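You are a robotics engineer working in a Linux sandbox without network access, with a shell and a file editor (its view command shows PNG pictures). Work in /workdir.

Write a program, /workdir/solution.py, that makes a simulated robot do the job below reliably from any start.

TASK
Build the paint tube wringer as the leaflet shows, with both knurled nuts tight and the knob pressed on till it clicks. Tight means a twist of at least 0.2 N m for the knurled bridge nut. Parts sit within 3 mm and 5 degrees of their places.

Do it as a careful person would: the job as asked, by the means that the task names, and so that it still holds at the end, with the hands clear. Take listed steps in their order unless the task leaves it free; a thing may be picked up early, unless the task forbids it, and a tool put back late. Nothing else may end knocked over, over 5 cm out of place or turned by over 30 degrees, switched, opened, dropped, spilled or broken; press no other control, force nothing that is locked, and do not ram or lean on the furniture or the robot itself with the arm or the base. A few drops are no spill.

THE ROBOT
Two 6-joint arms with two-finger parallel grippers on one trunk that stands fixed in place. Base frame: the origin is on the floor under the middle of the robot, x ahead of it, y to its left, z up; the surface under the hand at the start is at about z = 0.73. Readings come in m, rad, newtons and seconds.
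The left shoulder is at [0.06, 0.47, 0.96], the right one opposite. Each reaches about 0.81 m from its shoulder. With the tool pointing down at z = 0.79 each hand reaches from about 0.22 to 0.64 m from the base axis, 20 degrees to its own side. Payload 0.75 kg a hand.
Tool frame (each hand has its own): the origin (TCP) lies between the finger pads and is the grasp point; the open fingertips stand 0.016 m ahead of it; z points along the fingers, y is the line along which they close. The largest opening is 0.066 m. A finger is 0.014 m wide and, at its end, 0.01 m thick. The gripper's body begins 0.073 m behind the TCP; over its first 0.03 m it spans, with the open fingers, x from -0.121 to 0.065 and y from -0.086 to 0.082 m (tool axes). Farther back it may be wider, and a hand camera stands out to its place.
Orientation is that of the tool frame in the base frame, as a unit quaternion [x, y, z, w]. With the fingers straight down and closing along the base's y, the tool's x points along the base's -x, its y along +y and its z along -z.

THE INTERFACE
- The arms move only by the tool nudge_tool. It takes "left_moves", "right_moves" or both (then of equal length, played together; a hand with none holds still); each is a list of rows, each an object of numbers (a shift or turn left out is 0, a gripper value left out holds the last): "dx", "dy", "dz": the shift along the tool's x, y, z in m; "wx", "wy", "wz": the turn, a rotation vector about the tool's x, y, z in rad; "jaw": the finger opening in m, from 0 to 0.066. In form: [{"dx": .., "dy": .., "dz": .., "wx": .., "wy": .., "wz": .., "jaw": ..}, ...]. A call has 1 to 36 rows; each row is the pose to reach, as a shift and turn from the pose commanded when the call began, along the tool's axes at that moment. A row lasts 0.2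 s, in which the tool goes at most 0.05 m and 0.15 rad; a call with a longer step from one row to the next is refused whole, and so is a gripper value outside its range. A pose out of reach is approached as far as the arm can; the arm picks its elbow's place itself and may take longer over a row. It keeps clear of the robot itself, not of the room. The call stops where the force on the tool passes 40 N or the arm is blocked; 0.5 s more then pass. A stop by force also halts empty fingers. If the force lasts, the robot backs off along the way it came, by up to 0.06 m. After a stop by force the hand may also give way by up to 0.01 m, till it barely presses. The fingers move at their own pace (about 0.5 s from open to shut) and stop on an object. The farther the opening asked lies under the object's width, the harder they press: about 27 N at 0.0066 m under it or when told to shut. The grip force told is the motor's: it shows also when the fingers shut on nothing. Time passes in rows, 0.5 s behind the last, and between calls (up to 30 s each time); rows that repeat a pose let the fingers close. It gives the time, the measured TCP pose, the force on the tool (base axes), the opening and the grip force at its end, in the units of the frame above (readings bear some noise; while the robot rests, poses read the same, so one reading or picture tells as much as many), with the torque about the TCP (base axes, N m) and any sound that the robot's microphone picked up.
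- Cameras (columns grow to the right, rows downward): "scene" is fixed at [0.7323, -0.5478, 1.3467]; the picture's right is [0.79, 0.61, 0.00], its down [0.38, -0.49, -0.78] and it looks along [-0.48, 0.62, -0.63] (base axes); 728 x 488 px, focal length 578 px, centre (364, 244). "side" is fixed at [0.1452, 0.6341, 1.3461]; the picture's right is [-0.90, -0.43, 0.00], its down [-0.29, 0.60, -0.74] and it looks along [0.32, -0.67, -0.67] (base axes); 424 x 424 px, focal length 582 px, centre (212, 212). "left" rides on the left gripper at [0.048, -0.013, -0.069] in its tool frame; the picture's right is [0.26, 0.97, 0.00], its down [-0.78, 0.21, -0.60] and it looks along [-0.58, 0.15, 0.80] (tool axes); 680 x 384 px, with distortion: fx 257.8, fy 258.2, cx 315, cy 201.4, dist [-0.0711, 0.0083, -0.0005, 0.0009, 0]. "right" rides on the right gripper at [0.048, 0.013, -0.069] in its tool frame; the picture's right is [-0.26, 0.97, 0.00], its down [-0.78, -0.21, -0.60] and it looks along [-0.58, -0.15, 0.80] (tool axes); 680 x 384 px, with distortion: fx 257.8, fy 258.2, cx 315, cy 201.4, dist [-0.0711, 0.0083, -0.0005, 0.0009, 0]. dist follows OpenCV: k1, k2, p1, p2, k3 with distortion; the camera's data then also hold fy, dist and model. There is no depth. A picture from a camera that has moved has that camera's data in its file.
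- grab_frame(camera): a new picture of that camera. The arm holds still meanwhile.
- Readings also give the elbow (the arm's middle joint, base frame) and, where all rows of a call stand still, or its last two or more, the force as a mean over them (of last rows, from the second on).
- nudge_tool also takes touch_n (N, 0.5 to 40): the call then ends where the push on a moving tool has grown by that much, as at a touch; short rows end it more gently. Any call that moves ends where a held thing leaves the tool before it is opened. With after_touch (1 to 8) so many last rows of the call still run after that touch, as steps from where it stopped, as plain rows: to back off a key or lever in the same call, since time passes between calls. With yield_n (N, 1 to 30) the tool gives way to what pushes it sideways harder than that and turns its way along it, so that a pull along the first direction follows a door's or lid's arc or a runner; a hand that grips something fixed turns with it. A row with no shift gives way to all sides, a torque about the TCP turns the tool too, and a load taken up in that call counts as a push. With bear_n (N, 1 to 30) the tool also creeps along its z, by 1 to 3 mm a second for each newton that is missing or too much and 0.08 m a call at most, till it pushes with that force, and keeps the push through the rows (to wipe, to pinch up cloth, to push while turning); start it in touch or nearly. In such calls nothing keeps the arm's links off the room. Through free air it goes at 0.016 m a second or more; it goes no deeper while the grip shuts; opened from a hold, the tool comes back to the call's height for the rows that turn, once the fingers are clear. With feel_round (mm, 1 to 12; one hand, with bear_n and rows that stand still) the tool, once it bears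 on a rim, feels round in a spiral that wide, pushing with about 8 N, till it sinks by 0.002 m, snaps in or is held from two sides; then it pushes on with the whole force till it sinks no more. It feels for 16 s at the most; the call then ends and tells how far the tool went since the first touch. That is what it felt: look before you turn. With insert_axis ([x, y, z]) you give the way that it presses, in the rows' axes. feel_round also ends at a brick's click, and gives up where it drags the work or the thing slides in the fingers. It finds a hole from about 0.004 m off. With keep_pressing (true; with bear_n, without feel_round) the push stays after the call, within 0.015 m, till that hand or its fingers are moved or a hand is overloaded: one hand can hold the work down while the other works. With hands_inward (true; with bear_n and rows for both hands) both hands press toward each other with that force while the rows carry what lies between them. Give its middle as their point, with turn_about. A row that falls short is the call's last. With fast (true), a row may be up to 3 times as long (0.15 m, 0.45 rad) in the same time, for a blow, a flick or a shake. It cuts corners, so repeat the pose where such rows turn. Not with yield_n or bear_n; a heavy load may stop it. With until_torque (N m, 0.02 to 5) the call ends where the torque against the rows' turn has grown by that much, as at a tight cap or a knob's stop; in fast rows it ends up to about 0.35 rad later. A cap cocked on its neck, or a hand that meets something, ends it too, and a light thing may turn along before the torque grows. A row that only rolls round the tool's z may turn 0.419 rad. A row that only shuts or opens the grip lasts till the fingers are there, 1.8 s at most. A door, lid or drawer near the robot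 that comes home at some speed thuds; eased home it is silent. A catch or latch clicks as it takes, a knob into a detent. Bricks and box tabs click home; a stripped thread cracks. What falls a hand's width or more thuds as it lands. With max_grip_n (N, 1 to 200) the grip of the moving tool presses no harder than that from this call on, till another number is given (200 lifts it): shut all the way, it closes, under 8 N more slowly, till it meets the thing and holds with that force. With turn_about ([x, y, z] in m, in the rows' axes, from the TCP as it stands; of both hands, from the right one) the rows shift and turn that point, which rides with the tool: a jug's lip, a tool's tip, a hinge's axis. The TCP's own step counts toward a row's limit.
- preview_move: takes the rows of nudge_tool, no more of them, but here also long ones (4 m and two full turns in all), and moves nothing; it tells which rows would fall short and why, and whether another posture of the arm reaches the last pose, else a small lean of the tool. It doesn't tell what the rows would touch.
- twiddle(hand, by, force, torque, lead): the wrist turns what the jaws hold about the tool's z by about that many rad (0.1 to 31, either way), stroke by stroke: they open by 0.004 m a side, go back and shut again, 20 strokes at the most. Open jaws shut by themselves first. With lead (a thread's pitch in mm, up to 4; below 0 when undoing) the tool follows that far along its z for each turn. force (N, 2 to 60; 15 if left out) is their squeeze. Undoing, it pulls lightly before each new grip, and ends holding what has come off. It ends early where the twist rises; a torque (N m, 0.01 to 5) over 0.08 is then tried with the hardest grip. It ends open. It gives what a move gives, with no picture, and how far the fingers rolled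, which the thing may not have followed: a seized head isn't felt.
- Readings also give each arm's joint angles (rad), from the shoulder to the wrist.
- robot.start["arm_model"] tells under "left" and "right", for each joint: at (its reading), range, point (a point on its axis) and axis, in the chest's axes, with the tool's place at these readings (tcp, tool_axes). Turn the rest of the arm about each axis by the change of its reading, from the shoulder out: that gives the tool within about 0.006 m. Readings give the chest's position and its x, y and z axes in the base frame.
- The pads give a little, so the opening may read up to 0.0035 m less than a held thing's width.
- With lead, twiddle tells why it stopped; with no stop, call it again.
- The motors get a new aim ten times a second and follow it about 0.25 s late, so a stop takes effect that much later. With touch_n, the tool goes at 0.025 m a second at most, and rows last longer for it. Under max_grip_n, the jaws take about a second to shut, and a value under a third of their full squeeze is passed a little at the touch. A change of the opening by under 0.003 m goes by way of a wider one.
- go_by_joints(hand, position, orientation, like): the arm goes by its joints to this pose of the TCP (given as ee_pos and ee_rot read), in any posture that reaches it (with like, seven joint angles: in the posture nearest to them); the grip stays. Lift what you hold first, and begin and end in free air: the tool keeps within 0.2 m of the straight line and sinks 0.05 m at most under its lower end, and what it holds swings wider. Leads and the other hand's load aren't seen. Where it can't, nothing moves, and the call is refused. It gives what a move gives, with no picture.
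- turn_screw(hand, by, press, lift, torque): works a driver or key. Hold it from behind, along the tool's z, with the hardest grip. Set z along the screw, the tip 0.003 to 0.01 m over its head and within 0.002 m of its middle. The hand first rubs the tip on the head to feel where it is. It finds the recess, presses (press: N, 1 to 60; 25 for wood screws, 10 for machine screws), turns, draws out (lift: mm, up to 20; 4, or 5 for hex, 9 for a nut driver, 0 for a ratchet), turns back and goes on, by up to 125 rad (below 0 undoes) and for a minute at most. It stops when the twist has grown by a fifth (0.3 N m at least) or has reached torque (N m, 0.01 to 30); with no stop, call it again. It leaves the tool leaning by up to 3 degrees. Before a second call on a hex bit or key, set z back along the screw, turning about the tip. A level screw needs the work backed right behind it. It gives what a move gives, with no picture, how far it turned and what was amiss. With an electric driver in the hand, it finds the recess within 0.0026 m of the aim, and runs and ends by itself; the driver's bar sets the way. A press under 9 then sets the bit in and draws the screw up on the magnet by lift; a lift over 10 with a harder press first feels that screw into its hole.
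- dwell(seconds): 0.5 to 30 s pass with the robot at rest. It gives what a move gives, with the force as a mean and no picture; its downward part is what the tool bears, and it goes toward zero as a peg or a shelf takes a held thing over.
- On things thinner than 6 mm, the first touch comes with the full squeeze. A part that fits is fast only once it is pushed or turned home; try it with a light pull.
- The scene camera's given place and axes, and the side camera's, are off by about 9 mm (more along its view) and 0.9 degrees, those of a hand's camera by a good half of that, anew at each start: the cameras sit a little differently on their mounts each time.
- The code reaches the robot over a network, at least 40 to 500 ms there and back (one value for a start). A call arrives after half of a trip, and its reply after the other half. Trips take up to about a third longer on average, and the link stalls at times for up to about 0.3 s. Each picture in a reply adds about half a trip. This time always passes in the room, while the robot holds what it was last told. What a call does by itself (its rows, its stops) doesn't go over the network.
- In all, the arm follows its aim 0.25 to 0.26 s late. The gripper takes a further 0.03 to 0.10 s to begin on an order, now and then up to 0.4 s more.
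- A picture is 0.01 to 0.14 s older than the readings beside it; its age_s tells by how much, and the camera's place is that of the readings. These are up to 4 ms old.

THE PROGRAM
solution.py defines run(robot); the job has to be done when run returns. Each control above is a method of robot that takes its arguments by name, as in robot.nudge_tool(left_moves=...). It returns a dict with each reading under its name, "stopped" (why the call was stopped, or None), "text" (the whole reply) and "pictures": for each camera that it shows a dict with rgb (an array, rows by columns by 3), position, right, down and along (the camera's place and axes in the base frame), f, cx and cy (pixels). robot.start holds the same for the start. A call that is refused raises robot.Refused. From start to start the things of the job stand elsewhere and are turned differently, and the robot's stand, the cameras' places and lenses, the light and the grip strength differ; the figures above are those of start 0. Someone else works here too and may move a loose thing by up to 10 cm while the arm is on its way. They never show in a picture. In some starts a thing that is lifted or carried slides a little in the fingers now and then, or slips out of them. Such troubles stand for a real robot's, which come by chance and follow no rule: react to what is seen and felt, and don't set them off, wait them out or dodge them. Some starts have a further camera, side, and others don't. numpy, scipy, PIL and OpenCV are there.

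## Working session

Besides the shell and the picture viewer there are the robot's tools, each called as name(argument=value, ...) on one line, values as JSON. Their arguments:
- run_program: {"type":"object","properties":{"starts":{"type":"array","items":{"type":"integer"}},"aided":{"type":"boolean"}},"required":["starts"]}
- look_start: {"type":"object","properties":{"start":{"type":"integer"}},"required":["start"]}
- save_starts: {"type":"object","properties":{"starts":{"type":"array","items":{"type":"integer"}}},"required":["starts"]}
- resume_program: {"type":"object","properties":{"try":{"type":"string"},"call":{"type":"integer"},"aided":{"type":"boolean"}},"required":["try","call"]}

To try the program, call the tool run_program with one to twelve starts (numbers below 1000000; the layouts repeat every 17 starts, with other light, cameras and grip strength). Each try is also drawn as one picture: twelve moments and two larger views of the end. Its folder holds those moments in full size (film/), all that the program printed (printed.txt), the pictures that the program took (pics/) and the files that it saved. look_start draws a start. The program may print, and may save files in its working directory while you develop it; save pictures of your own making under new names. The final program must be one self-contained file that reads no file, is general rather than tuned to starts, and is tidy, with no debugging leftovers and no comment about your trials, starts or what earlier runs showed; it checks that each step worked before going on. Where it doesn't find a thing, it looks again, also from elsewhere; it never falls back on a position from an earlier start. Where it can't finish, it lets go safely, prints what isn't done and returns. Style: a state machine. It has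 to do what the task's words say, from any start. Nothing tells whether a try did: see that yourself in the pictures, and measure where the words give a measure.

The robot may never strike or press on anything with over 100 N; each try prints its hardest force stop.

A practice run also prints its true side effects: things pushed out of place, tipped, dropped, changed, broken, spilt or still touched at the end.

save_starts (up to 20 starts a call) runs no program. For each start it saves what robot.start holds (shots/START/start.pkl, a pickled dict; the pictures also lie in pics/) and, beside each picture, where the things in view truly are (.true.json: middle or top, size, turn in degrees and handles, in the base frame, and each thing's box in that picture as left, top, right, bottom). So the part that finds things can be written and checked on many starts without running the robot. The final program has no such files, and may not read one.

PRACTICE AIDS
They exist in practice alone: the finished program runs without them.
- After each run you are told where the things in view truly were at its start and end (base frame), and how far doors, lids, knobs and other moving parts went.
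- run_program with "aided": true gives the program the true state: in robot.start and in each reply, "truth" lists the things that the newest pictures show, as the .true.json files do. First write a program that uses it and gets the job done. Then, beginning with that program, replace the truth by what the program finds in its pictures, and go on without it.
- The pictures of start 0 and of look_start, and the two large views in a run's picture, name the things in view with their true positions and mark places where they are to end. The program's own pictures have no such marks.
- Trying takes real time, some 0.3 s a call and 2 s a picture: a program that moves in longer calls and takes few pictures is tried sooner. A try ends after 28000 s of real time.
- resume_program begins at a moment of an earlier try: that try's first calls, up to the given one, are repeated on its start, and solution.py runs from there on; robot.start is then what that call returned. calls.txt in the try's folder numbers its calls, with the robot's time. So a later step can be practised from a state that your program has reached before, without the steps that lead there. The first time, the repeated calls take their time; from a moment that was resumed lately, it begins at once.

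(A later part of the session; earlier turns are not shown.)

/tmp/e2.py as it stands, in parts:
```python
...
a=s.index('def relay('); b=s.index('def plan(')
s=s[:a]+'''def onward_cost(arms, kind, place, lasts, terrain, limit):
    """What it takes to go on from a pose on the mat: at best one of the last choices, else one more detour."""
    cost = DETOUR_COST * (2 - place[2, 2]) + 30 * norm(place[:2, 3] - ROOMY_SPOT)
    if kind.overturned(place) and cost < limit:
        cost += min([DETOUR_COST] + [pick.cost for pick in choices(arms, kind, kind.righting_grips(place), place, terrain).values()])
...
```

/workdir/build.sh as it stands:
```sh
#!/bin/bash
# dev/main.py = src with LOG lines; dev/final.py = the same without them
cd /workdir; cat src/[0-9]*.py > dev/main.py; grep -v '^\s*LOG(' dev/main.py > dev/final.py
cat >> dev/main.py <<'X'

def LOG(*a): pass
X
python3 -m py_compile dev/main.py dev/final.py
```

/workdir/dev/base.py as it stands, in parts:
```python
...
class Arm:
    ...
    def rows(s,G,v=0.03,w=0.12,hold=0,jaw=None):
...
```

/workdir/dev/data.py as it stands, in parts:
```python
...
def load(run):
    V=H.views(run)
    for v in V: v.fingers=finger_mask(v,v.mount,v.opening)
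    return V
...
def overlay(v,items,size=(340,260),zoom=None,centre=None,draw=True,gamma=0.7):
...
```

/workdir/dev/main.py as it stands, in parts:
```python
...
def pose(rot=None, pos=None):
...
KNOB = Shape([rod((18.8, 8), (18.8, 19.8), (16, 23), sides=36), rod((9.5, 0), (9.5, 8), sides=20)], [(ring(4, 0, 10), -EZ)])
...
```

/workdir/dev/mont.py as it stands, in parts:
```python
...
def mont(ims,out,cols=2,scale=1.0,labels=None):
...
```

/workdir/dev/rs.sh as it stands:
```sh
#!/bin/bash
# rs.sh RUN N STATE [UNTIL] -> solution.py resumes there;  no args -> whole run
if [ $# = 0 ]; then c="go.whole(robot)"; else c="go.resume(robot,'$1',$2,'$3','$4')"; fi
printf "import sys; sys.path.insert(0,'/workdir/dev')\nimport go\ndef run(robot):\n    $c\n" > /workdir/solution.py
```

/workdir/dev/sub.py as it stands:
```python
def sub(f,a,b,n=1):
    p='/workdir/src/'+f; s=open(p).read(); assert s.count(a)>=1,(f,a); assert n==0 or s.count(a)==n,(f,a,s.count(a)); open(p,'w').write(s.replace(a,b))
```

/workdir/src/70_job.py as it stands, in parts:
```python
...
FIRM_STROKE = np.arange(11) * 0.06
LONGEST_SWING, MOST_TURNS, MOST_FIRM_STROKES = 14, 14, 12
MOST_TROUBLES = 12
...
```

run_program(starts=[125,126,128,129,130,131,133,134,138,140], aided=true)

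```text
start 125: the program ran to its end; ended at 1770 s after 1136 calls; force stops 0; side effects: none; picture: runs/048_start125/film.png
truly, at the start (base frame, m): steel drive roller middle [0.38, 0.193, 0.753], turned 0.0 degrees; brass roller middle [0.48, 0.205, 0.753], turned 0.0 degrees; black bridge middle [0.303, -0.209, 0.742], turned 88.0 degrees; knurled bridge nut middle [0.322, 0.147, 0.745], turned 22.0 degrees; knurled bridge nut middle [0.563, -0.081, 0.745], turned -40.0 degrees; cream knob middle [0.313, 0.01, 0.749], turned 80.0 degrees; wringer frame middle [0.442, 0.03, 0.784], turned -90.0 degrees; wringer work mat middle [0.44, 0.03, 0.743], turned -90.0 degrees
truly, at the end (base frame, m): steel drive roller middle [0.463, 0.016, 0.776], turned 0.0 degrees; brass roller middle [0.463, 0.028, 0.797], turned 0.0 degrees; black bridge middle [0.47, 0.028, 0.812], turned -91.0 degrees; knurled bridge nut middle [0.48, 0.067, 0.828], turned 69.0 degrees; knurled bridge nut middle [0.479, -0.013, 0.828], turned -24.0 degrees; cream knob middle [0.463, -0.037, 0.776], turned -180.0 degrees
The left nut is tight, at a twist of 0.27 N m.
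The right nut is tight, at a twist of 0.25 N m.
The wringer is built.
calls 1136 t 1769.8 real 3383 cpu 178 MB 307

start 126: the program ran to its end; ended at 1505 s after 1048 calls; force stops 0; side effects: none; picture: runs/048_start126/film.png
truly, at the start (base frame, m): steel drive roller middle [0.38, 0.093, 0.753], turned 0.0 degrees; brass roller middle [0.48, 0.105, 0.753], turned 0.0 degrees; black bridge middle [0.461, -0.232, 0.747], turned -80.0 degrees; knurled bridge nut middle [0.475, -0.337, 0.741], turned -36.0 degrees; knurled bridge nut middle [0.587, -0.089, 0.745], turned -122.0 degrees; cream knob middle [0.31, -0.27, 0.749], turned 89.0 degrees; wringer frame middle [0.443, -0.07, 0.784], turned -90.0 degrees; wringer work mat middle [0.44, -0.07, 0.743], turned -90.0 degrees; wringer leaflet middle [0.747, -0.117, 0.863], turned -92.0 degrees
truly, at the end (base frame, m): steel drive roller middle [0.46, -0.081, 0.776], turned 0.0 degrees; brass roller middle [0.46, -0.07, 0.797], turned 0.0 degrees; black bridge middle [0.467, -0.07, 0.812], turned -91.0 degrees; knurled bridge nut middle [0.476, -0.11, 0.828], turned 159.0 degrees; knurled bridge nut middle [0.478, -0.03, 0.828], turned -67.0 degrees; cream knob middle [0.46, -0.135, 0.776], turned 180.0 degrees
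The left nut is tight, at a twist of 0.27 N m.
The right nut is tight, at a twist of 0.27 N m.
The wringer is built.
calls 1048 t 1505.4 real 2838 cpu 208 MB 307

start 128: the program ran to its end; ended at 2031 s after 1422 calls; force stops 0; side effects: none; picture: runs/048_start128/film.png
truly, at the start (base frame, m): steel drive roller middle [0.43, 0.343, 0.753], turned 0.0 degrees; brass roller middle [0.53, 0.355, 0.753], turned 0.0 degrees; black bridge middle [0.575, -0.037, 0.745], turned -164.0 degrees; knurled bridge nut middle [0.643, 0.254, 0.745], turned 104.0 degrees; knurled bridge nut middle [0.455, -0.068, 0.745], turned 31.0 degrees; cream knob middle [0.371, -0.073, 0.749], turned -129.0 degrees
truly, at the end (base frame, m): steel drive roller middle [0.508, 0.171, 0.776], turned -1.0 degrees; brass roller middle [0.509, 0.181, 0.797], turned -1.0 degrees; black bridge middle [0.516, 0.181, 0.812], turned -90.0 degrees; knurled bridge nut middle [0.526, 0.221, 0.828], turned -179.0 degrees; knurled bridge nut middle [0.525, 0.141, 0.828], turned 22.0 degrees; cream knob middle [0.508, 0.117, 0.776], turned -1.0 degrees; wringer frame middle [0.491, 0.182, 0.784], turned -90.0 degrees; wringer work mat middle [0.49, 0.181, 0.743], turned -90.0 degrees
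Trouble: the left nut does not get tight
The left nut is tight, at a twist of 0.30 N m.
The right nut is tight, at a twist of 0.24 N m.
The wringer is built.
calls 1422 t 2030.9 real 3966 cpu 197 MB 293

start 129: the program ran to its end; ended at 1367 s after 864 calls; force stops 0; side effects: none; picture: runs/048_start129/film.png
truly, at the start (base frame, m): steel drive roller middle [0.429, 0.343, 0.753], turned 0.0 degrees; brass roller middle [0.529, 0.355, 0.753], turned 0.0 degrees; black bridge middle [0.508, 0.064, 0.745], turned -180.0 degrees; knurled bridge nut middle [0.579, 0.142, 0.745], turned -96.0 degrees; knurled bridge nut middle [0.507, -0.114, 0.737], turned 44.0 degrees; cream knob middle [0.424, -0.121, 0.741], turned 114.0 degrees; wringer frame middle [0.492, 0.18, 0.784], turned -90.0 degrees; wringer work mat middle [0.49, 0.18, 0.743], turned -90.0 degrees; wringer leaflet middle [0.8, 0.257, 0.863], turned -86.0 degrees
truly, at the end (base frame, m): steel drive roller middle [0.51, 0.169, 0.776], turned 0.0 degrees; brass roller middle [0.51, 0.181, 0.797], turned 0.0 degrees; black bridge middle [0.517, 0.179, 0.812], turned -90.0 degrees; knurled bridge nut middle [0.527, 0.22, 0.828], turned -178.0 degrees; knurled bridge nut middle [0.527, 0.14, 0.828], turned 142.0 degrees; cream knob middle [0.51, 0.115, 0.776], turned 0.0 degrees; wringer frame middle [0.493, 0.18, 0.784], turned -90.0 degrees; wringer work mat middle [0.49, 0.18, 0.743], turned -90.0 degrees
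The left nut is tight, at a twist of 0.35 N m.
The right nut is tight, at a twist of 0.29 N m.
The wringer is built.
calls 864 t 1366.7 real 2478 cpu 239 MB 297

start 130: the program ran to its end; ended at 1678 s after 1167 calls; force stops 0; side effects: none; picture: runs/048_start130/film.png
truly, at the start (base frame, m): steel drive roller middle [0.43, 0.143, 0.753], turned 0.0 degrees; brass roller middle [0.53, 0.155, 0.753], turned 0.0 degrees; black bridge middle [0.509, -0.171, 0.746], turned 122.0 degrees; knurled bridge nut middle [0.599, -0.097, 0.745], turned 52.0 degrees; knurled bridge nut middle [0.347, -0.053, 0.745], turned 133.0 degrees; cream knob middle [0.597, -0.182, 0.749], turned -157.0 degrees; wringer frame middle [0.493, -0.02, 0.784], turned -90.0 degrees; wringer work mat middle [0.49, -0.02, 0.743], turned -90.0 degrees
truly, at the end (base frame, m): steel drive roller middle [0.511, -0.031, 0.776], turned 0.0 degrees; brass roller middle [0.512, -0.019, 0.797], turned 0.0 degrees; black bridge middle [0.519, -0.019, 0.812], turned -91.0 degrees; knurled bridge nut middle [0.529, -0.06, 0.828], turned 44.0 degrees; knurled bridge nut middle [0.529, 0.02, 0.828], turned -162.0 degrees; cream knob middle [0.512, -0.085, 0.776], turned -180.0 degrees
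The left nut is tight, at a twist of 0.26 N m.
The right nut is tight, at a twist of 0.35 N m.
The wringer is built.
calls 1167 t 1677.5 real 3156 cpu 159 MB 306

start 131: the program ran to its end; ended at 1766 s after 1191 calls; force stops 0; side effects: none; picture: runs/048_start131/film.png
truly, at the start (base frame, m): steel drive roller middle [0.38, 0.243, 0.753], turned 0.0 degrees; brass roller middle [0.48, 0.255, 0.753], turned 0.0 degrees; black bridge middle [0.579, 0.029, 0.745], turned 89.0 degrees; knurled bridge nut middle [0.556, 0.238, 0.745], turned 107.0 degrees; knurled bridge nut middle [0.339, -0.135, 0.745], turned 161.0 degrees; cream knob middle [0.384, -0.251, 0.741], turned -108.0 degrees; wringer frame middle [0.443, 0.08, 0.784], turned -90.0 degrees; wringer work mat middle [0.44, 0.08, 0.743], turned -90.0 degrees
truly, at the end (base frame, m): steel drive roller middle [0.459, 0.069, 0.776], turned -1.0 degrees; brass roller middle [0.459, 0.08, 0.797], turned -1.0 degrees; black bridge middle [0.466, 0.08, 0.812], turned -91.0 degrees; knurled bridge nut middle [0.476, 0.12, 0.828], turned -108.0 degrees; knurled bridge nut middle [0.475, 0.04, 0.828], turned -151.0 degrees; cream knob middle [0.458, 0.015, 0.776], turned -1.0 degrees
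Trouble: stopped in row 10 (left hand): the held thing left the tool; the commanded pose is now the measured one
Trouble: stopped in row 14 (left hand): the held thing left the tool; the commanded pose is now the measured one
The left nut is tight, at a twist of 0.27 N m.
The right nut is tight, at a twist of 0.26 N m.
The wringer is built.
calls 1191 t 1766.2 real 3329 cpu 334 MB 307

start 133: the program ran to its end; ended at 1757 s after 1145 calls; force stops 0; side effects: none; picture: runs/048_start133/film.png
truly, at the start (base frame, m): steel drive roller middle [0.38, 0.193, 0.753], turned 0.0 degrees; brass roller middle [0.48, 0.205, 0.753], turned 0.0 degrees; black bridge middle [0.392, -0.234, 0.742], turned -126.0 degrees; knurled bridge nut middle [0.542, 0.128, 0.745], turned 9.0 degrees; knurled bridge nut middle [0.56, 0.065, 0.745], turned -9.0 degrees; cream knob middle [0.298, -0.117, 0.749], turned -80.0 degrees; wringer frame middle [0.443, 0.03, 0.784], turned -90.0 degrees; wringer work mat middle [0.44, 0.03, 0.743], turned -90.0 degrees
truly, at the end (base frame, m): steel drive roller middle [0.462, 0.019, 0.776], turned -2.0 degrees; brass roller middle [0.463, 0.031, 0.797], turned -2.0 degrees; black bridge middle [0.469, 0.029, 0.812], turned -92.0 degrees; knurled bridge nut middle [0.481, 0.069, 0.828], turned 94.0 degrees; knurled bridge nut middle [0.478, -0.011, 0.828], turned 27.0 degrees; cream knob middle [0.461, -0.035, 0.776], turned 6.0 degrees
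The left nut is tight, at a twist of 0.27 N m.
The right nut is tight, at a twist of 0.25 N m.
The wringer is built.
calls 1145 t 1756.8 real 3259 cpu 176 MB 307

start 134: the program ran to its end; ended at 1810 s after 1437 calls; force stops 0; side effects: none; picture: runs/048_start134/film.png
truly, at the start (base frame, m): steel drive roller middle [0.38, 0.143, 0.753], turned 0.0 degrees; brass roller middle [0.48, 0.155, 0.753], turned 0.0 degrees; black bridge middle [0.496, -0.248, 0.747], turned 14.0 degrees; knurled bridge nut middle [0.54, -0.098, 0.745], turned 62.0 degrees; knurled bridge nut middle [0.438, -0.129, 0.745], turned -52.0 degrees; cream knob middle [0.305, -0.291, 0.744], turned -115.0 degrees; wringer frame middle [0.443, -0.02, 0.784], turned -90.0 degrees; wringer work mat middle [0.44, -0.02, 0.743], turned -90.0 degrees
truly, at the end (base frame, m): steel drive roller middle [0.461, -0.034, 0.776], turned 0.0 degrees; brass roller middle [0.461, -0.023, 0.797], turned -1.0 degrees; black bridge middle [0.468, -0.023, 0.812], turned -91.0 degrees; knurled bridge nut middle [0.478, 0.017, 0.828], turned 54.0 degrees; knurled bridge nut middle [0.477, -0.063, 0.828], turned -17.0 degrees; cream knob middle [0.461, -0.088, 0.776], turned 180.0 degrees
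The left nut is tight, at a twist of 0.27 N m.
Trouble: the right nut does not get tight
The right nut is tight, at a twist of 0.32 N m.
The wringer is built.
calls 1437 t 1810.3 real 3686 cpu 275 MB 307

start 138: the program ran to its end; ended at 1682 s after 1044 calls; force stops 0; side effects: none; picture: runs/048_start138/film.png
truly, at the start (base frame, m): steel drive roller middle [0.43, 0.243, 0.753], turned 0.0 degrees; brass roller middle [0.53, 0.255, 0.753], turned 0.0 degrees; black bridge middle [0.395, -0.186, 0.738], turned -7.0 degrees; knurled bridge nut middle [0.596, 0.234, 0.745], turned -30.0 degrees; knurled bridge nut middle [0.346, -0.103, 0.745], turned 99.0 degrees; cream knob middle [0.637, -0.026, 0.749], turned 9.0 degrees; wringer frame middle [0.493, 0.08, 0.784], turned -90.0 degrees; wringer work mat middle [0.49, 0.08, 0.743], turned -90.0 degrees
truly, at the end (base frame, m): steel drive roller middle [0.509, 0.069, 0.776], turned -2.0 degrees; brass roller middle [0.51, 0.08, 0.797], turned -2.0 degrees; black bridge middle [0.517, 0.08, 0.812], turned -92.0 degrees; knurled bridge nut middle [0.528, 0.119, 0.828], turned 11.0 degrees; knurled bridge nut middle [0.525, 0.039, 0.828], turned 60.0 degrees; cream knob middle [0.507, 0.015, 0.776], turned 178.0 degrees
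The left nut is tight, at a twist of 0.30 N m.
The right nut is tight, at a twist of 0.30 N m.
The wringer is built.
calls 1044 t 1681.9 real 3023 cpu 163 MB 294

start 140: the program ran to its end; ended at 1466 s after 1112 calls; force stops 0; side effects: none; picture: runs/048_start140/film.png
truly, at the start (base frame, m): steel drive roller middle [0.33, 0.243, 0.753], turned 0.0 degrees; brass roller middle [0.43, 0.255, 0.753], turned 0.0 degrees; black bridge middle [0.485, -0.026, 0.745], turned -20.0 degrees; knurled bridge nut middle [0.378, -0.126, 0.745], turned 38.0 degrees; knurled bridge nut middle [0.244, -0.077, 0.745], turned 97.0 degrees; cream knob middle [0.292, 0.021, 0.749], turned 163.0 degrees; wringer frame middle [0.393, 0.08, 0.784], turned -90.0 degrees; wringer work mat middle [0.39, 0.08, 0.743], turned -90.0 degrees; wringer leaflet middle [0.693, 0.116, 0.863], turned -89.0 degrees
truly, at the end (base frame, m): steel drive roller middle [0.409, 0.07, 0.776], turned 1.0 degrees; brass roller middle [0.409, 0.081, 0.797], turned 0.0 degrees; black bridge middle [0.416, 0.081, 0.812], turned -89.0 degrees; knurled bridge nut middle [0.426, 0.041, 0.828], turned 109.0 degrees; knurled bridge nut middle [0.426, 0.121, 0.828], turned 53.0 degrees; cream knob middle [0.41, 0.016, 0.776], turned 1.0 degrees
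The left nut is tight, at a twist of 0.27 N m.
The right nut is tight, at a twist of 0.24 N m.
The wringer is built.
calls 1112 t 1466.2 real 2817 cpu 171 MB 308
```

```bash
cd /workdir/dev; cp ../runs/047_start113/solution.py ../solution.py; cat > tq2.py <<'X'
import sys,glob,numpy as np
for f in sorted(glob.glob(f'/workdir/runs/{sys.argv[1]}/log.txt')):
    print(f.split('/')[3]); rows=[]; mode=None; lean=None
    def flush():
        global rows
        if not rows: return
        y=np.degrees(np.unwrap(np.radians([r[0] for r in rows]))); end=y[-1]; n=[i for i,r in enumerate(rows) if r[3]=='run_nut_down']
        o=f' lean {lean} grip {np.median([r[2] for r in rows]):.0f}: '
        o+=' '.join(f'{y[i]-end:.0f}:{rows[i][1]:.2f}' for i in n if y[i]-end<50)+' ||'
        k=[i for i,r in enumerate(rows) if r[3]=='tighten_nut']; cur=[]
        for i in k:
            cur.append(i)
            if rows[i][4]: o+=f' {y[i]-end:.0f}:{max(rows[j][1] for j in cur):.2f}'; cur=[]
        print(o); rows=[]
    for l in open(f):
        w=l.split()
        if len(w)<2: continue
        if w[1]=='arc': lean=w[3]
        if w[1]=='==':
            if w[4]!='tighten_nut': flush()
            mode=w[4]
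        if w[1]=='TRUE': rows.append([float(w[2]),float(w[5]),float(w[6]),mode,False])
        if w[1]=='measure' and rows: rows[-1][4]=True
    flush()
X
python3 tq2.py "048*"
```

```text
048_start125
 lean 5 grip 17: 49:0.06 42:0.05 34:0.05 26:0.08 19:0.13 13:0.18 || 9:0.26 7:0.26 5:0.26 4:0.26 2:0.22 1:0.26 0:0.27
 lean 30 grip 17: 48:0.08 40:0.03 32:0.05 24:0.10 16:0.10 9:0.29 || 6:0.23 5:0.16 4:0.24 3:0.15 3:0.21 2:0.18 1:0.22 0:0.25
048_start126
 lean 20 grip 19: 43:0.02 37:0.03 33:0.10 26:0.02 19:0.12 13:0.14 8:0.20 8:0.17 8:0.13 8:0.06 7:0.22 7:0.20 || 7:0.18 5:0.25 4:0.22 3:0.25 2:0.22 1:0.23 0:0.27
 lean 5 grip 19: 43:0.11 35:0.07 28:0.12 25:0.11 18:0.15 13:0.17 8:0.31 || 4:0.26 3:0.25 1:0.25 0:0.27
048_start128
 lean 20 grip 16:  || 150:0.10 115:0.10 79:0.08 45:0.07 16:0.16 6:0.19 5:0.18 4:0.19 3:0.22 2:0.22 1:0.22 0:0.23
 lean 5 grip 17: 5:0.10 5:0.25 5:0.17 5:0.02 5:0.14 5:0.19 5:0.13 || 4:0.26 3:0.24 2:0.22 2:0.18 1:0.25 0:0.24 0:0.30
 lean 30 grip 16: 42:0.11 35:0.05 29:0.04 26:0.10 19:0.08 13:0.15 8:0.13 8:0.11 || 6:0.23 5:0.17 5:0.11 4:0.19 3:0.22 2:0.19 1:0.24 1:0.21 0:0.15
048_start129
 lean 5 grip 19: 44:0.09 36:0.08 29:0.12 21:0.11 14:0.18 8:0.28 || 5:0.27 4:0.26 2:0.30 0:0.35
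 lean 5 grip 19: 42:0.12 34:0.05 27:0.07 20:0.13 18:0.09 16:0.19 10:0.20 7:0.25 7:0.22 6:0.25 6:0.19 || 4:0.24 3:0.26 1:0.27 0:0.29
048_start130
 lean 35 grip 19: 43:0.08 36:0.03 31:0.04 27:0.07 21:0.18 15:0.12 10:0.28 || 9:0.16 7:0.20 6:0.20 5:0.23 3:0.22 2:0.26 1:0.26 0:0.26
 lean 30 grip 19: 48:0.01 39:0.00 31:0.07 23:0.06 16:0.12 9:0.24 9:0.17 || 7:0.18 5:0.23 4:0.20 4:0.20 2:0.28 1:0.22 0:0.35
048_start131
 lean 0 grip 19: 48:0.05 41:0.08 33:0.05 25:0.07 18:0.12 17:0.11 16:0.20 10:0.26 7:0.22 || 5:0.27 4:0.27 2:0.27 1:0.24 0:0.26
 lean 30 grip 19: 50:0.10 42:0.02 34:-0.01 26:0.08 19:0.13 17:0.15 17:0.07 17:0.08 12:0.28 || 7:0.25 6:0.26 5:0.20 4:0.21 3:0.21 3:0.24 2:0.25 1:0.24 0:0.22
048_start133
 lean 15 grip 19: 44:0.02 36:0.06 29:0.06 21:0.05 15:0.14 13:0.15 13:0.10 11:0.22 9:0.25 5:0.31 || 3:0.26 1:0.23 1:0.27 0:0.27
 lean 30 grip 19: 45:0.00 37:0.04 30:0.07 22:0.09 20:0.11 19:0.09 12:0.13 8:0.17 8:0.11 8:0.12 8:0.04 8:0.20 8:0.16 7:0.16 7:0.09 7:0.20 7:0.09 7:0.20 7:0.19 6:0.15 || 5:0.19 4:0.20 3:0.19 2:0.23 2:0.19 1:0.24 0:0.21 0:0.25
048_start134
 lean 35 grip 19: 44:0.08 37:0.06 30:0.03 25:0.10 25:0.08 18:0.19 12:0.21 8:0.23 8:0.20 8:0.14 8:0.21 8:0.06 8:0.23 7:0.24 7:0.05 || 6:0.21 5:0.19 4:0.24 4:0.25 3:0.24 2:0.26 1:0.25 0:0.27
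 lean 15 grip 19:  || 362:0.10 328:0.09 292:0.09 258:0.08 225:0.09 193:0.11 159:0.09 125:0.11 91:0.08 56:0.10 21:0.08 0:0.27
 lean 20 grip 20: 7:0.20 || 5:0.28 4:0.26 3:0.32 1:0.25 0:0.28
048_start138
 lean 15 grip 19: 49:0.06 41:0.08 33:0.11 25:0.11 18:0.18 17:0.11 17:0.10 12:0.17 7:0.27 || 4:0.27 2:0.30 1:0.26 0:0.30
 lean 35 grip 19: 47:0.06 39:0.06 31:0.04 22:0.13 15:0.19 10:0.21 10:0.18 9:0.02 9:0.17 7:0.22 6:0.11 || 5:0.20 4:0.26 3:0.20 1:0.17 0:0.30
048_start140
 lean 5 grip 18: 42:0.08 35:0.07 27:0.06 19:0.15 12:0.18 7:0.20 6:0.16 || 5:0.26 3:0.26 2:0.23 1:0.27 0:0.25
 lean 30 grip 18: 42:0.11 34:0.13 26:0.13 18:0.16 11:0.16 6:0.26 6:0.15 || 5:0.13 5:0.10 4:0.17 3:0.18 3:0.19 2:0.24 1:0.22 1:0.24 0:0.22 0:0.17
```

```bash
cd /workdir/dev
cat > /tmp/e.py <<'X'
from sub import sub
sub('70_job.py','LONGEST_SWING, MOST_TURNS, MOST_FIRM_STROKES = 14, 14, 12','LONGEST_SWING, MOST_TURNS, MOST_FIRM_STROKES = 14, 14, 24')
X
PYTHONPATH=.:$PYTHONPATH python3 /tmp/e.py; (cd ..; ./build.sh); cat > /tmp/a.py <<'X'
from data import *
ims=[]
for run in ('048_start133','048_start131'):
    for f in sorted(glob.glob(f'/workdir/runs/{run}/views/*.pkl'))[-2:]:
        v=H.load(f); print(run,v.call,[(t['name'][:6],t['centre'],t['yaw'],t['tilt']) for t in v.truth if 'knob' in t['name'] or 'steel' in t['name']])
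        v.fingers=np.zeros((384,680),bool); p=np.array([.022,-.055,.04])
        ims.append(overlay(v,[(KNOB,pose(None,p))],size=(560,380),zoom=2.2,centre=p,draw=False))
mont(ims,'/workdir/v/a.png',2)
X
PYTHONPATH=.:$PYTHONPATH python3 /tmp/a.py; grep -E "press|seated|heard" ../runs/048_start133/log.txt | tail -8
```

```text
048_start133 1135 [('steel ', [0.462, 0.017, 0.776], -2.0, 90), ('cream ', [0.46, -0.038, 0.776], 78.0, 90)]
048_start133 1143 [('steel ', [0.462, 0.019, 0.776], -2.0, 90), ('cream ', [0.461, -0.035, 0.776], 6.0, 90)]
048_start131 1182 [('steel ', [0.459, 0.068, 0.776], 0.0, 90), ('cream ', [0.458, 0.013, 0.776], -1.0, 90)]
048_start131 1189 [('steel ', [0.459, 0.069, 0.776], -1.0, 90), ('cream ', [0.458, 0.015, 0.776], -1.0, 90)]
1103 seated right nut [0.1 0.3 0.2|-0.1 -0.1 0.0] 0.699
1103 == state 1103 press_on knob t=1672.9
1136 press -1 [0.00214 0.915 0.137] [-3.5 -3.3 0.4]
1137 press -2.5 [0.565 1.21 -0.177] [-2.5 -4.9 1.4]
1138 press -4 [0.766 1.42 -0.271] [-3.3 -4.3 3.4]
1139 !! heard: snap
1139 press -5.5 [0.62 2.53 -0.0782] [-6.6 -7.5 3.3]
1143 seated knob [0.2 1.0 0.0|-0.2 0.0 -0.0] 0.616
```

View /workdir/v/a.png

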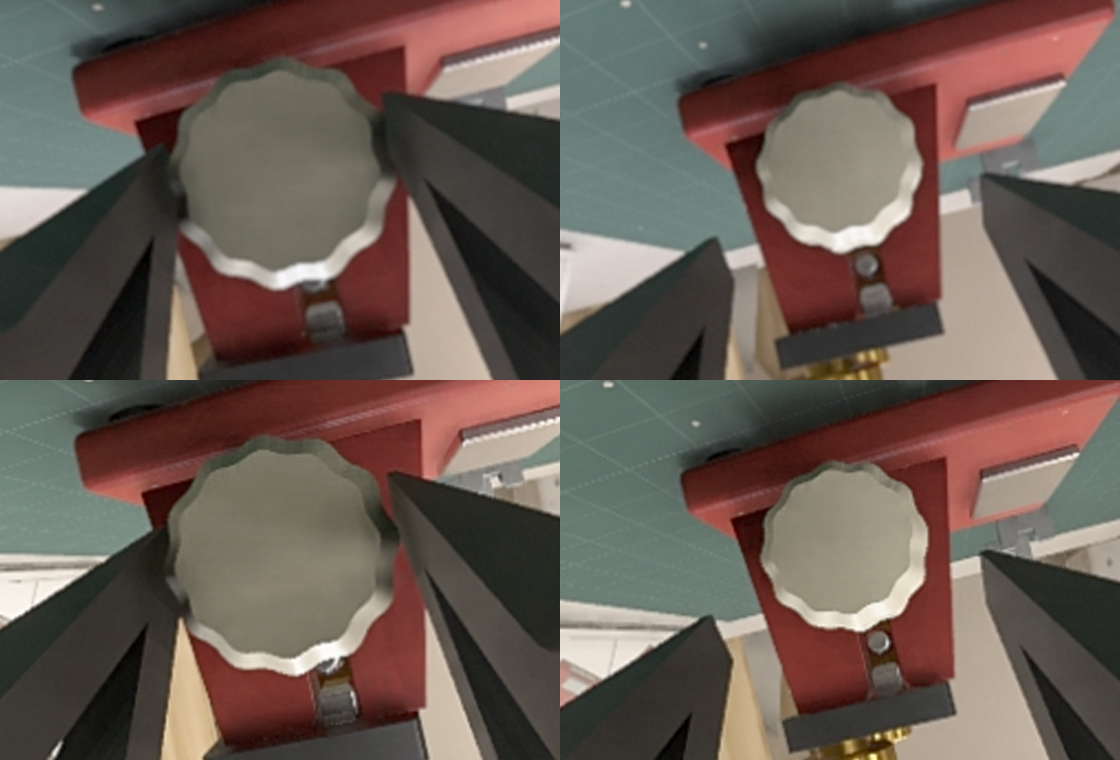

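```bash
cd /workdir; dev/rs.sh; cat solution.py; df -h . | tail -1
```

```text
import sys; sys.path.insert(0,'/workdir/dev')
import go
def run(robot):
    go.whole(robot)
/dev/vda        252G  9.9G   72G  13% /
```

run_program(starts=[142,143,144,145,146,147,149,151,154,155,162,163])

```text
start 142: the program ran to its end; ended at 1249 s after 725 calls; force stops 0; side effects: none; picture: runs/049_start142/film.png
truly, at the start (base frame, m): steel drive roller middle [0.379, 0.193, 0.753], turned 0.0 degrees; brass roller middle [0.479, 0.205, 0.753], turned 0.0 degrees; black bridge middle [0.303, -0.209, 0.742], turned 88.0 degrees; knurled bridge nut middle [0.322, 0.147, 0.745], turned 22.0 degrees; knurled bridge nut middle [0.563, -0.081, 0.745], turned -40.0 degrees; cream knob middle [0.313, 0.01, 0.749], turned 80.0 degrees; wringer frame middle [0.442, 0.03, 0.784], turned -90.0 degrees; wringer work mat middle [0.44, 0.03, 0.743], turned -90.0 degrees
truly, at the end (base frame, m): steel drive roller middle [0.463, 0.014, 0.776], turned 0.0 degrees; brass roller middle [0.464, 0.026, 0.797], turned 0.0 degrees; black bridge middle [0.471, 0.024, 0.812], turned -90.0 degrees; knurled bridge nut middle [0.481, 0.064, 0.828], turned 67.0 degrees; knurled bridge nut middle [0.48, -0.016, 0.828], turned -40.0 degrees; cream knob middle [0.464, -0.04, 0.776], turned -180.0 degrees
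The left nut is tight, at a twist of 0.37 N m.
The right nut is tight, at a twist of 0.37 N m.
The wringer is built.
calls 725 t 1249.2 real 2157 cpu 127 MB 307

start 143: the program ran to its end; ended at 1379 s after 765 calls; force stops 0; side effects: none; picture: runs/049_start143/film.png
truly, at the start (base frame, m): steel drive roller middle [0.379, 0.093, 0.753], turned 0.0 degrees; brass roller middle [0.479, 0.105, 0.753], turned 0.0 degrees; black bridge middle [0.461, -0.232, 0.747], turned -80.0 degrees; knurled bridge nut middle [0.475, -0.336, 0.741], turned -36.0 degrees; knurled bridge nut middle [0.587, -0.089, 0.745], turned -122.0 degrees; cream knob middle [0.31, -0.27, 0.749], turned 89.0 degrees; wringer frame middle [0.443, -0.07, 0.784], turned -90.0 degrees; wringer work mat middle [0.44, -0.07, 0.743], turned -90.0 degrees
truly, at the end (base frame, m): steel drive roller middle [0.46, -0.081, 0.776], turned -1.0 degrees; brass roller middle [0.46, -0.07, 0.797], turned -1.0 degrees; black bridge middle [0.467, -0.07, 0.812], turned -91.0 degrees; knurled bridge nut middle [0.476, -0.111, 0.828], turned 42.0 degrees; knurled bridge nut middle [0.478, -0.031, 0.828], turned -71.0 degrees; cream knob middle [0.459, -0.135, 0.776], turned 179.0 degrees
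The left nut is tight, at a twist of 0.35 N m.
The right nut is tight, at a twist of 0.40 N m.
The wringer is built.
calls 765 t 1378.5 real 2354 cpu 188 MB 307

start 144: the program ran to its end; ended at 1322 s after 655 calls; force stops 0; side effects: none; picture: runs/049_start144/film.png
truly, at the start (base frame, m): steel drive roller middle [0.28, 0.293, 0.753], turned 0.0 degrees; brass roller middle [0.38, 0.305, 0.753], turned 0.0 degrees; black bridge middle [0.434, -0.037, 0.748], turned -172.0 degrees; knurled bridge nut middle [0.447, 0.026, 0.745], turned -90.0 degrees; knurled bridge nut middle [0.339, 0.033, 0.745], turned -81.0 degrees; cream knob middle [0.412, -0.101, 0.749], turned -175.0 degrees; wringer frame middle [0.343, 0.13, 0.784], turned -90.0 degrees; wringer work mat middle [0.34, 0.13, 0.743], turned -90.0 degrees; wringer leaflet middle [0.658, 0.078, 0.863], turned -100.0 degrees
truly, at the end (base frame, m): steel drive roller middle [0.361, 0.118, 0.776], turned 0.0 degrees; brass roller middle [0.361, 0.13, 0.797], turned 0.0 degrees; black bridge middle [0.368, 0.128, 0.812], turned -91.0 degrees; knurled bridge nut middle [0.377, 0.089, 0.828], turned 80.0 degrees; knurled bridge nut middle [0.378, 0.169, 0.828], turned 129.0 degrees; cream knob middle [0.36, 0.064, 0.776], turned 0.0 degrees; wringer frame middle [0.343, 0.129, 0.784], turned -91.0 degrees; wringer work mat middle [0.341, 0.13, 0.743], turned -90.0 degrees
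The left nut is tight, at a twist of 0.37 N m.
The right nut is tight, at a twist of 0.31 N m.
The wringer is built.
calls 655 t 1322.3 real 2213 cpu 143 MB 304

start 145: the program ran to its end; ended at 1481 s after 760 calls; force stops 0; side effects: none; picture: runs/049_start145/film.png
truly, at the start (base frame, m): steel drive roller middle [0.43, 0.343, 0.753], turned 0.0 degrees; brass roller middle [0.53, 0.355, 0.753], turned 0.0 degrees; black bridge middle [0.575, -0.037, 0.745], turned -164.0 degrees; knurled bridge nut middle [0.643, 0.254, 0.745], turned 104.0 degrees; knurled bridge nut middle [0.455, -0.068, 0.745], turned 31.0 degrees; cream knob middle [0.371, -0.073, 0.749], turned -129.0 degrees; wringer frame middle [0.493, 0.18, 0.784], turned -90.0 degrees; wringer work mat middle [0.49, 0.18, 0.743], turned -90.0 degrees
truly, at the end (base frame, m): steel drive roller middle [0.511, 0.169, 0.776], turned -1.0 degrees; brass roller middle [0.511, 0.18, 0.797], turned -1.0 degrees; black bridge middle [0.518, 0.18, 0.812], turned -91.0 degrees; knurled bridge nut middle [0.528, 0.22, 0.828], turned 54.0 degrees; knurled bridge nut middle [0.527, 0.14, 0.828], turned 101.0 degrees; cream knob middle [0.51, 0.116, 0.776], turned -1.0 degrees; wringer frame middle [0.493, 0.18, 0.784], turned -91.0 degrees; wringer work mat middle [0.49, 0.18, 0.743], turned -90.0 degrees
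The left nut is tight, at a twist of 0.39 N m.
The right nut is tight, at a twist of 0.27 N m.
The wringer is built.
calls 760 t 1480.5 real 2326 cpu 128 MB 297

start 146: the program ran to its end; ended at 1372 s after 639 calls; force stops 0; side effects: none; picture: runs/049_start146/film.png
truly, at the start (base frame, m): steel drive roller middle [0.43, 0.343, 0.753], turned 0.0 degrees; brass roller middle [0.53, 0.355, 0.753], turned 0.0 degrees; black bridge middle [0.508, 0.063, 0.745], turned -180.0 degrees; knurled bridge nut middle [0.579, 0.142, 0.745], turned -96.0 degrees; knurled bridge nut middle [0.507, -0.114, 0.737], turned 44.0 degrees; cream knob middle [0.424, -0.121, 0.741], turned 114.0 degrees; wringer frame middle [0.493, 0.18, 0.784], turned -90.0 degrees; wringer work mat middle [0.49, 0.18, 0.743], turned -90.0 degrees
truly, at the end (base frame, m): steel drive roller middle [0.511, 0.169, 0.776], turned 1.0 degrees; brass roller middle [0.511, 0.181, 0.797], turned 0.0 degrees; black bridge middle [0.518, 0.18, 0.812], turned -90.0 degrees; knurled bridge nut middle [0.528, 0.22, 0.828], turned 161.0 degrees; knurled bridge nut middle [0.528, 0.14, 0.828], turned 104.0 degrees; cream knob middle [0.511, 0.115, 0.776], turned 1.0 degrees; wringer frame middle [0.493, 0.18, 0.784], turned -90.0 degrees; wringer work mat middle [0.491, 0.18, 0.743], turned -90.0 degrees
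The left nut is tight, at a twist of 0.47 N m.
The right nut is tight, at a twist of 0.35 N m.
The wringer is built.
calls 639 t 1372.3 real 2329 cpu 208 MB 297

start 147: the program ran to its end; ended at 1700 s after 955 calls; force stops 0; side effects: none; picture: runs/049_start147/film.png
truly, at the start (base frame, m): steel drive roller middle [0.43, 0.143, 0.753], turned 0.0 degrees; brass roller middle [0.53, 0.155, 0.753], turned 0.0 degrees; black bridge middle [0.509, -0.171, 0.746], turned 122.0 degrees; knurled bridge nut middle [0.599, -0.097, 0.745], turned 52.0 degrees; knurled bridge nut middle [0.347, -0.053, 0.745], turned 133.0 degrees; cream knob middle [0.597, -0.182, 0.749], turned -157.0 degrees; wringer frame middle [0.493, -0.02, 0.784], turned -90.0 degrees; wringer work mat middle [0.49, -0.02, 0.743], turned -90.0 degrees
truly, at the end (base frame, m): steel drive roller middle [0.511, -0.034, 0.776], turned -4.0 degrees; brass roller middle [0.512, -0.022, 0.797], turned -4.0 degrees; black bridge middle [0.518, -0.024, 0.812], turned -94.0 degrees; knurled bridge nut middle [0.526, -0.064, 0.828], turned 51.0 degrees; knurled bridge nut middle [0.531, 0.016, 0.828], turned 147.0 degrees; cream knob middle [0.507, -0.088, 0.776], turned 176.0 degrees
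The left nut is tight, at a twist of 0.28 N m.
The right nut is tight, at a twist of 0.38 N m.
The wringer is built.
calls 955 t 1700.4 real 2724 cpu 236 MB 306

start 149: the program ran to its end; ended at 1375 s after 677 calls; force stops 0; side effects: none; picture: runs/049_start149/film.png
truly, at the start (base frame, m): steel drive roller middle [0.33, 0.243, 0.753], turned 0.0 degrees; brass roller middle [0.43, 0.255, 0.753], turned 0.0 degrees; black bridge middle [0.486, -0.179, 0.743], turned 178.0 degrees; knurled bridge nut middle [0.375, -0.178, 0.745], turned -135.0 degrees; knurled bridge nut middle [0.53, 0.004, 0.745], turned 105.0 degrees; cream knob middle [0.323, -0.112, 0.749], turned -116.0 degrees; wringer frame middle [0.393, 0.08, 0.784], turned -90.0 degrees; wringer work mat middle [0.39, 0.08, 0.743], turned -90.0 degrees; wringer leaflet middle [0.709, 0.126, 0.863], turned -80.0 degrees
truly, at the end (base frame, m): steel drive roller middle [0.409, 0.072, 0.776], turned 2.0 degrees; brass roller middle [0.409, 0.083, 0.797], turned 2.0 degrees; black bridge middle [0.416, 0.083, 0.812], turned -88.0 degrees; knurled bridge nut middle [0.427, 0.043, 0.828], turned 46.0 degrees; knurled bridge nut middle [0.424, 0.123, 0.828], turned -108.0 degrees; cream knob middle [0.411, 0.018, 0.776], turned 2.0 degrees; wringer frame middle [0.391, 0.082, 0.784], turned -88.0 degrees
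The left nut is tight, at a twist of 0.34 N m.
The right nut is tight, at a twist of 0.40 N m.
The wringer is built.
calls 677 t 1374.8 real 2229 cpu 180 MB 309

start 151: the program ran to its end; ended at 1325 s after 807 calls; force stops 0; side effects: none; picture: runs/049_start151/film.png
truly, at the start (base frame, m): steel drive roller middle [0.38, 0.143, 0.753], turned 0.0 degrees; brass roller middle [0.48, 0.155, 0.753], turned 0.0 degrees; black bridge middle [0.496, -0.248, 0.747], turned 14.0 degrees; knurled bridge nut middle [0.54, -0.098, 0.745], turned 62.0 degrees; knurled bridge nut middle [0.438, -0.129, 0.745], turned -52.0 degrees; cream knob middle [0.305, -0.291, 0.744], turned -115.0 degrees; wringer frame middle [0.443, -0.02, 0.784], turned -90.0 degrees; wringer work mat middle [0.44, -0.02, 0.743], turned -90.0 degrees; wringer leaflet middle [0.746, -0.029, 0.863], turned -86.0 degrees
truly, at the end (base frame, m): steel drive roller middle [0.465, -0.032, 0.776], turned 3.0 degrees; brass roller middle [0.464, -0.019, 0.797], turned 3.0 degrees; black bridge middle [0.472, -0.02, 0.812], turned -87.0 degrees; knurled bridge nut middle [0.479, 0.02, 0.828], turned 57.0 degrees; knurled bridge nut middle [0.483, -0.06, 0.828], turned -11.0 degrees; cream knob middle [0.467, -0.086, 0.776], turned -177.0 degrees
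The left nut is tight, at a twist of 0.37 N m.
The right nut is tight, at a twist of 0.39 N m.
The wringer is built.
calls 807 t 1324.9 real 2260 cpu 165 MB 307

start 154: the program ran to its end; ended at 1459 s after 819 calls; force stops 0; side effects: none; picture: runs/049_start154/film.png
truly, at the start (base frame, m): steel drive roller middle [0.38, 0.193, 0.753], turned 0.0 degrees; brass roller middle [0.48, 0.205, 0.753], turned 0.0 degrees; black bridge middle [0.439, -0.191, 0.745], turned 120.0 degrees; knurled bridge nut middle [0.325, -0.029, 0.745], turned 34.0 degrees; knurled bridge nut middle [0.561, -0.05, 0.745], turned -42.0 degrees; cream knob middle [0.543, 0.115, 0.749], turned 130.0 degrees; wringer frame middle [0.443, 0.03, 0.784], turned -90.0 degrees; wringer work mat middle [0.44, 0.03, 0.743], turned -90.0 degrees
truly, at the end (base frame, m): steel drive roller middle [0.462, 0.016, 0.776], turned 0.0 degrees; brass roller middle [0.462, 0.028, 0.797], turned 0.0 degrees; black bridge middle [0.468, 0.027, 0.812], turned -91.0 degrees; knurled bridge nut middle [0.479, 0.067, 0.828], turned 75.0 degrees; knurled bridge nut middle [0.478, -0.013, 0.828], turned -46.0 degrees; cream knob middle [0.461, -0.038, 0.776], turned 0.0 degrees
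Trouble: stopped in row 8 (right hand): the held thing left the tool; the commanded pose is now the measured one
The left nut is tight, at a twist of 0.43 N m.
The right nut is tight, at a twist of 0.45 N m.
The wringer is built.
calls 819 t 1459.4 real 2374 cpu 195 MB 307

start 155: the program ran to its end; ended at 1343 s after 770 calls; force stops 0; side effects: none; picture: runs/049_start155/film.png
truly, at the start (base frame, m): steel drive roller middle [0.43, 0.243, 0.753], turned 0.0 degrees; brass roller middle [0.53, 0.255, 0.753], turned 0.0 degrees; black bridge middle [0.395, -0.186, 0.738], turned -7.0 degrees; knurled bridge nut middle [0.596, 0.234, 0.745], turned -30.0 degrees; knurled bridge nut middle [0.346, -0.103, 0.745], turned 99.0 degrees; cream knob middle [0.637, -0.026, 0.749], turned 9.0 degrees; wringer frame middle [0.493, 0.08, 0.784], turned -90.0 degrees; wringer work mat middle [0.49, 0.08, 0.743], turned -90.0 degrees
truly, at the end (base frame, m): steel drive roller middle [0.507, 0.067, 0.776], turned -4.0 degrees; brass roller middle [0.508, 0.079, 0.797], turned -4.0 degrees; black bridge middle [0.514, 0.078, 0.812], turned -94.0 degrees; knurled bridge nut middle [0.527, 0.117, 0.828], turned 4.0 degrees; knurled bridge nut middle [0.521, 0.037, 0.828], turned 119.0 degrees; cream knob middle [0.503, 0.013, 0.776], turned 176.0 degrees
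The left nut is tight, at a twist of 0.35 N m.
The right nut is tight, at a twist of 0.29 N m.
The wringer is built.
calls 770 t 1342.5 real 2152 cpu 136 MB 298

start 162: the program ran to its end; ended at 1408 s after 873 calls; force stops 0; side effects: none; picture: runs/049_start162/film.png
truly, at the start (base frame, m): steel drive roller middle [0.43, 0.343, 0.753], turned 0.0 degrees; brass roller middle [0.53, 0.355, 0.753], turned 0.0 degrees; black bridge middle [0.575, -0.037, 0.745], turned -164.0 degrees; knurled bridge nut middle [0.643, 0.254, 0.745], turned 104.0 degrees; knurled bridge nut middle [0.455, -0.068, 0.745], turned 31.0 degrees; cream knob middle [0.371, -0.073, 0.749], turned -129.0 degrees; wringer frame middle [0.493, 0.18, 0.784], turned -90.0 degrees; wringer work mat middle [0.49, 0.18, 0.743], turned -90.0 degrees
truly, at the end (base frame, m): steel drive roller middle [0.509, 0.169, 0.776], turned -1.0 degrees; brass roller middle [0.509, 0.18, 0.797], turned -1.0 degrees; black bridge middle [0.516, 0.18, 0.812], turned -91.0 degrees; knurled bridge nut middle [0.527, 0.219, 0.828], turned -177.0 degrees; knurled bridge nut middle [0.525, 0.14, 0.828], turned 77.0 degrees; cream knob middle [0.508, 0.115, 0.776], turned -1.0 degrees; wringer frame middle [0.491, 0.18, 0.784], turned -91.0 degrees; wringer work mat middle [0.49, 0.18, 0.743], turned -90.0 degrees
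The left nut is tight, at a twist of 0.29 N m.
The right nut is tight, at a twist of 0.31 N m.
The wringer is built.
calls 873 t 1408.1 real 2400 cpu 130 MB 293

start 163: the program ran to its end; ended at 1195 s after 642 calls; force stops 0; side effects: none; picture: runs/049_start163/film.png
truly, at the start (base frame, m): steel drive roller middle [0.43, 0.343, 0.753], turned 0.0 degrees; brass roller middle [0.53, 0.355, 0.753], turned 0.0 degrees; black bridge middle [0.508, 0.063, 0.745], turned -180.0 degrees; knurled bridge nut middle [0.579, 0.142, 0.745], turned -96.0 degrees; knurled bridge nut middle [0.507, -0.114, 0.737], turned 44.0 degrees; cream knob middle [0.424, -0.121, 0.741], turned 114.0 degrees; wringer frame middle [0.493, 0.18, 0.784], turned -90.0 degrees; wringer work mat middle [0.49, 0.18, 0.743], turned -90.0 degrees
truly, at the end (base frame, m): steel drive roller middle [0.51, 0.17, 0.776], turned 1.0 degrees; brass roller middle [0.51, 0.181, 0.797], turned 1.0 degrees; black bridge middle [0.517, 0.181, 0.812], turned -89.0 degrees; knurled bridge nut middle [0.526, 0.221, 0.828], turned 159.0 degrees; knurled bridge nut middle [0.527, 0.141, 0.828], turned 138.0 degrees; cream knob middle [0.511, 0.116, 0.776], turned 1.0 degrees; wringer frame middle [0.492, 0.18, 0.784], turned -89.0 degrees; wringer work mat middle [0.49, 0.18, 0.743], turned -90.0 degrees
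The left nut is tight, at a twist of 0.48 N m.
The right nut is tight, at a twist of 0.45 N m.
The wringer is built.
calls 642 t 1195.2 real 2148 cpu 206 MB 297
```

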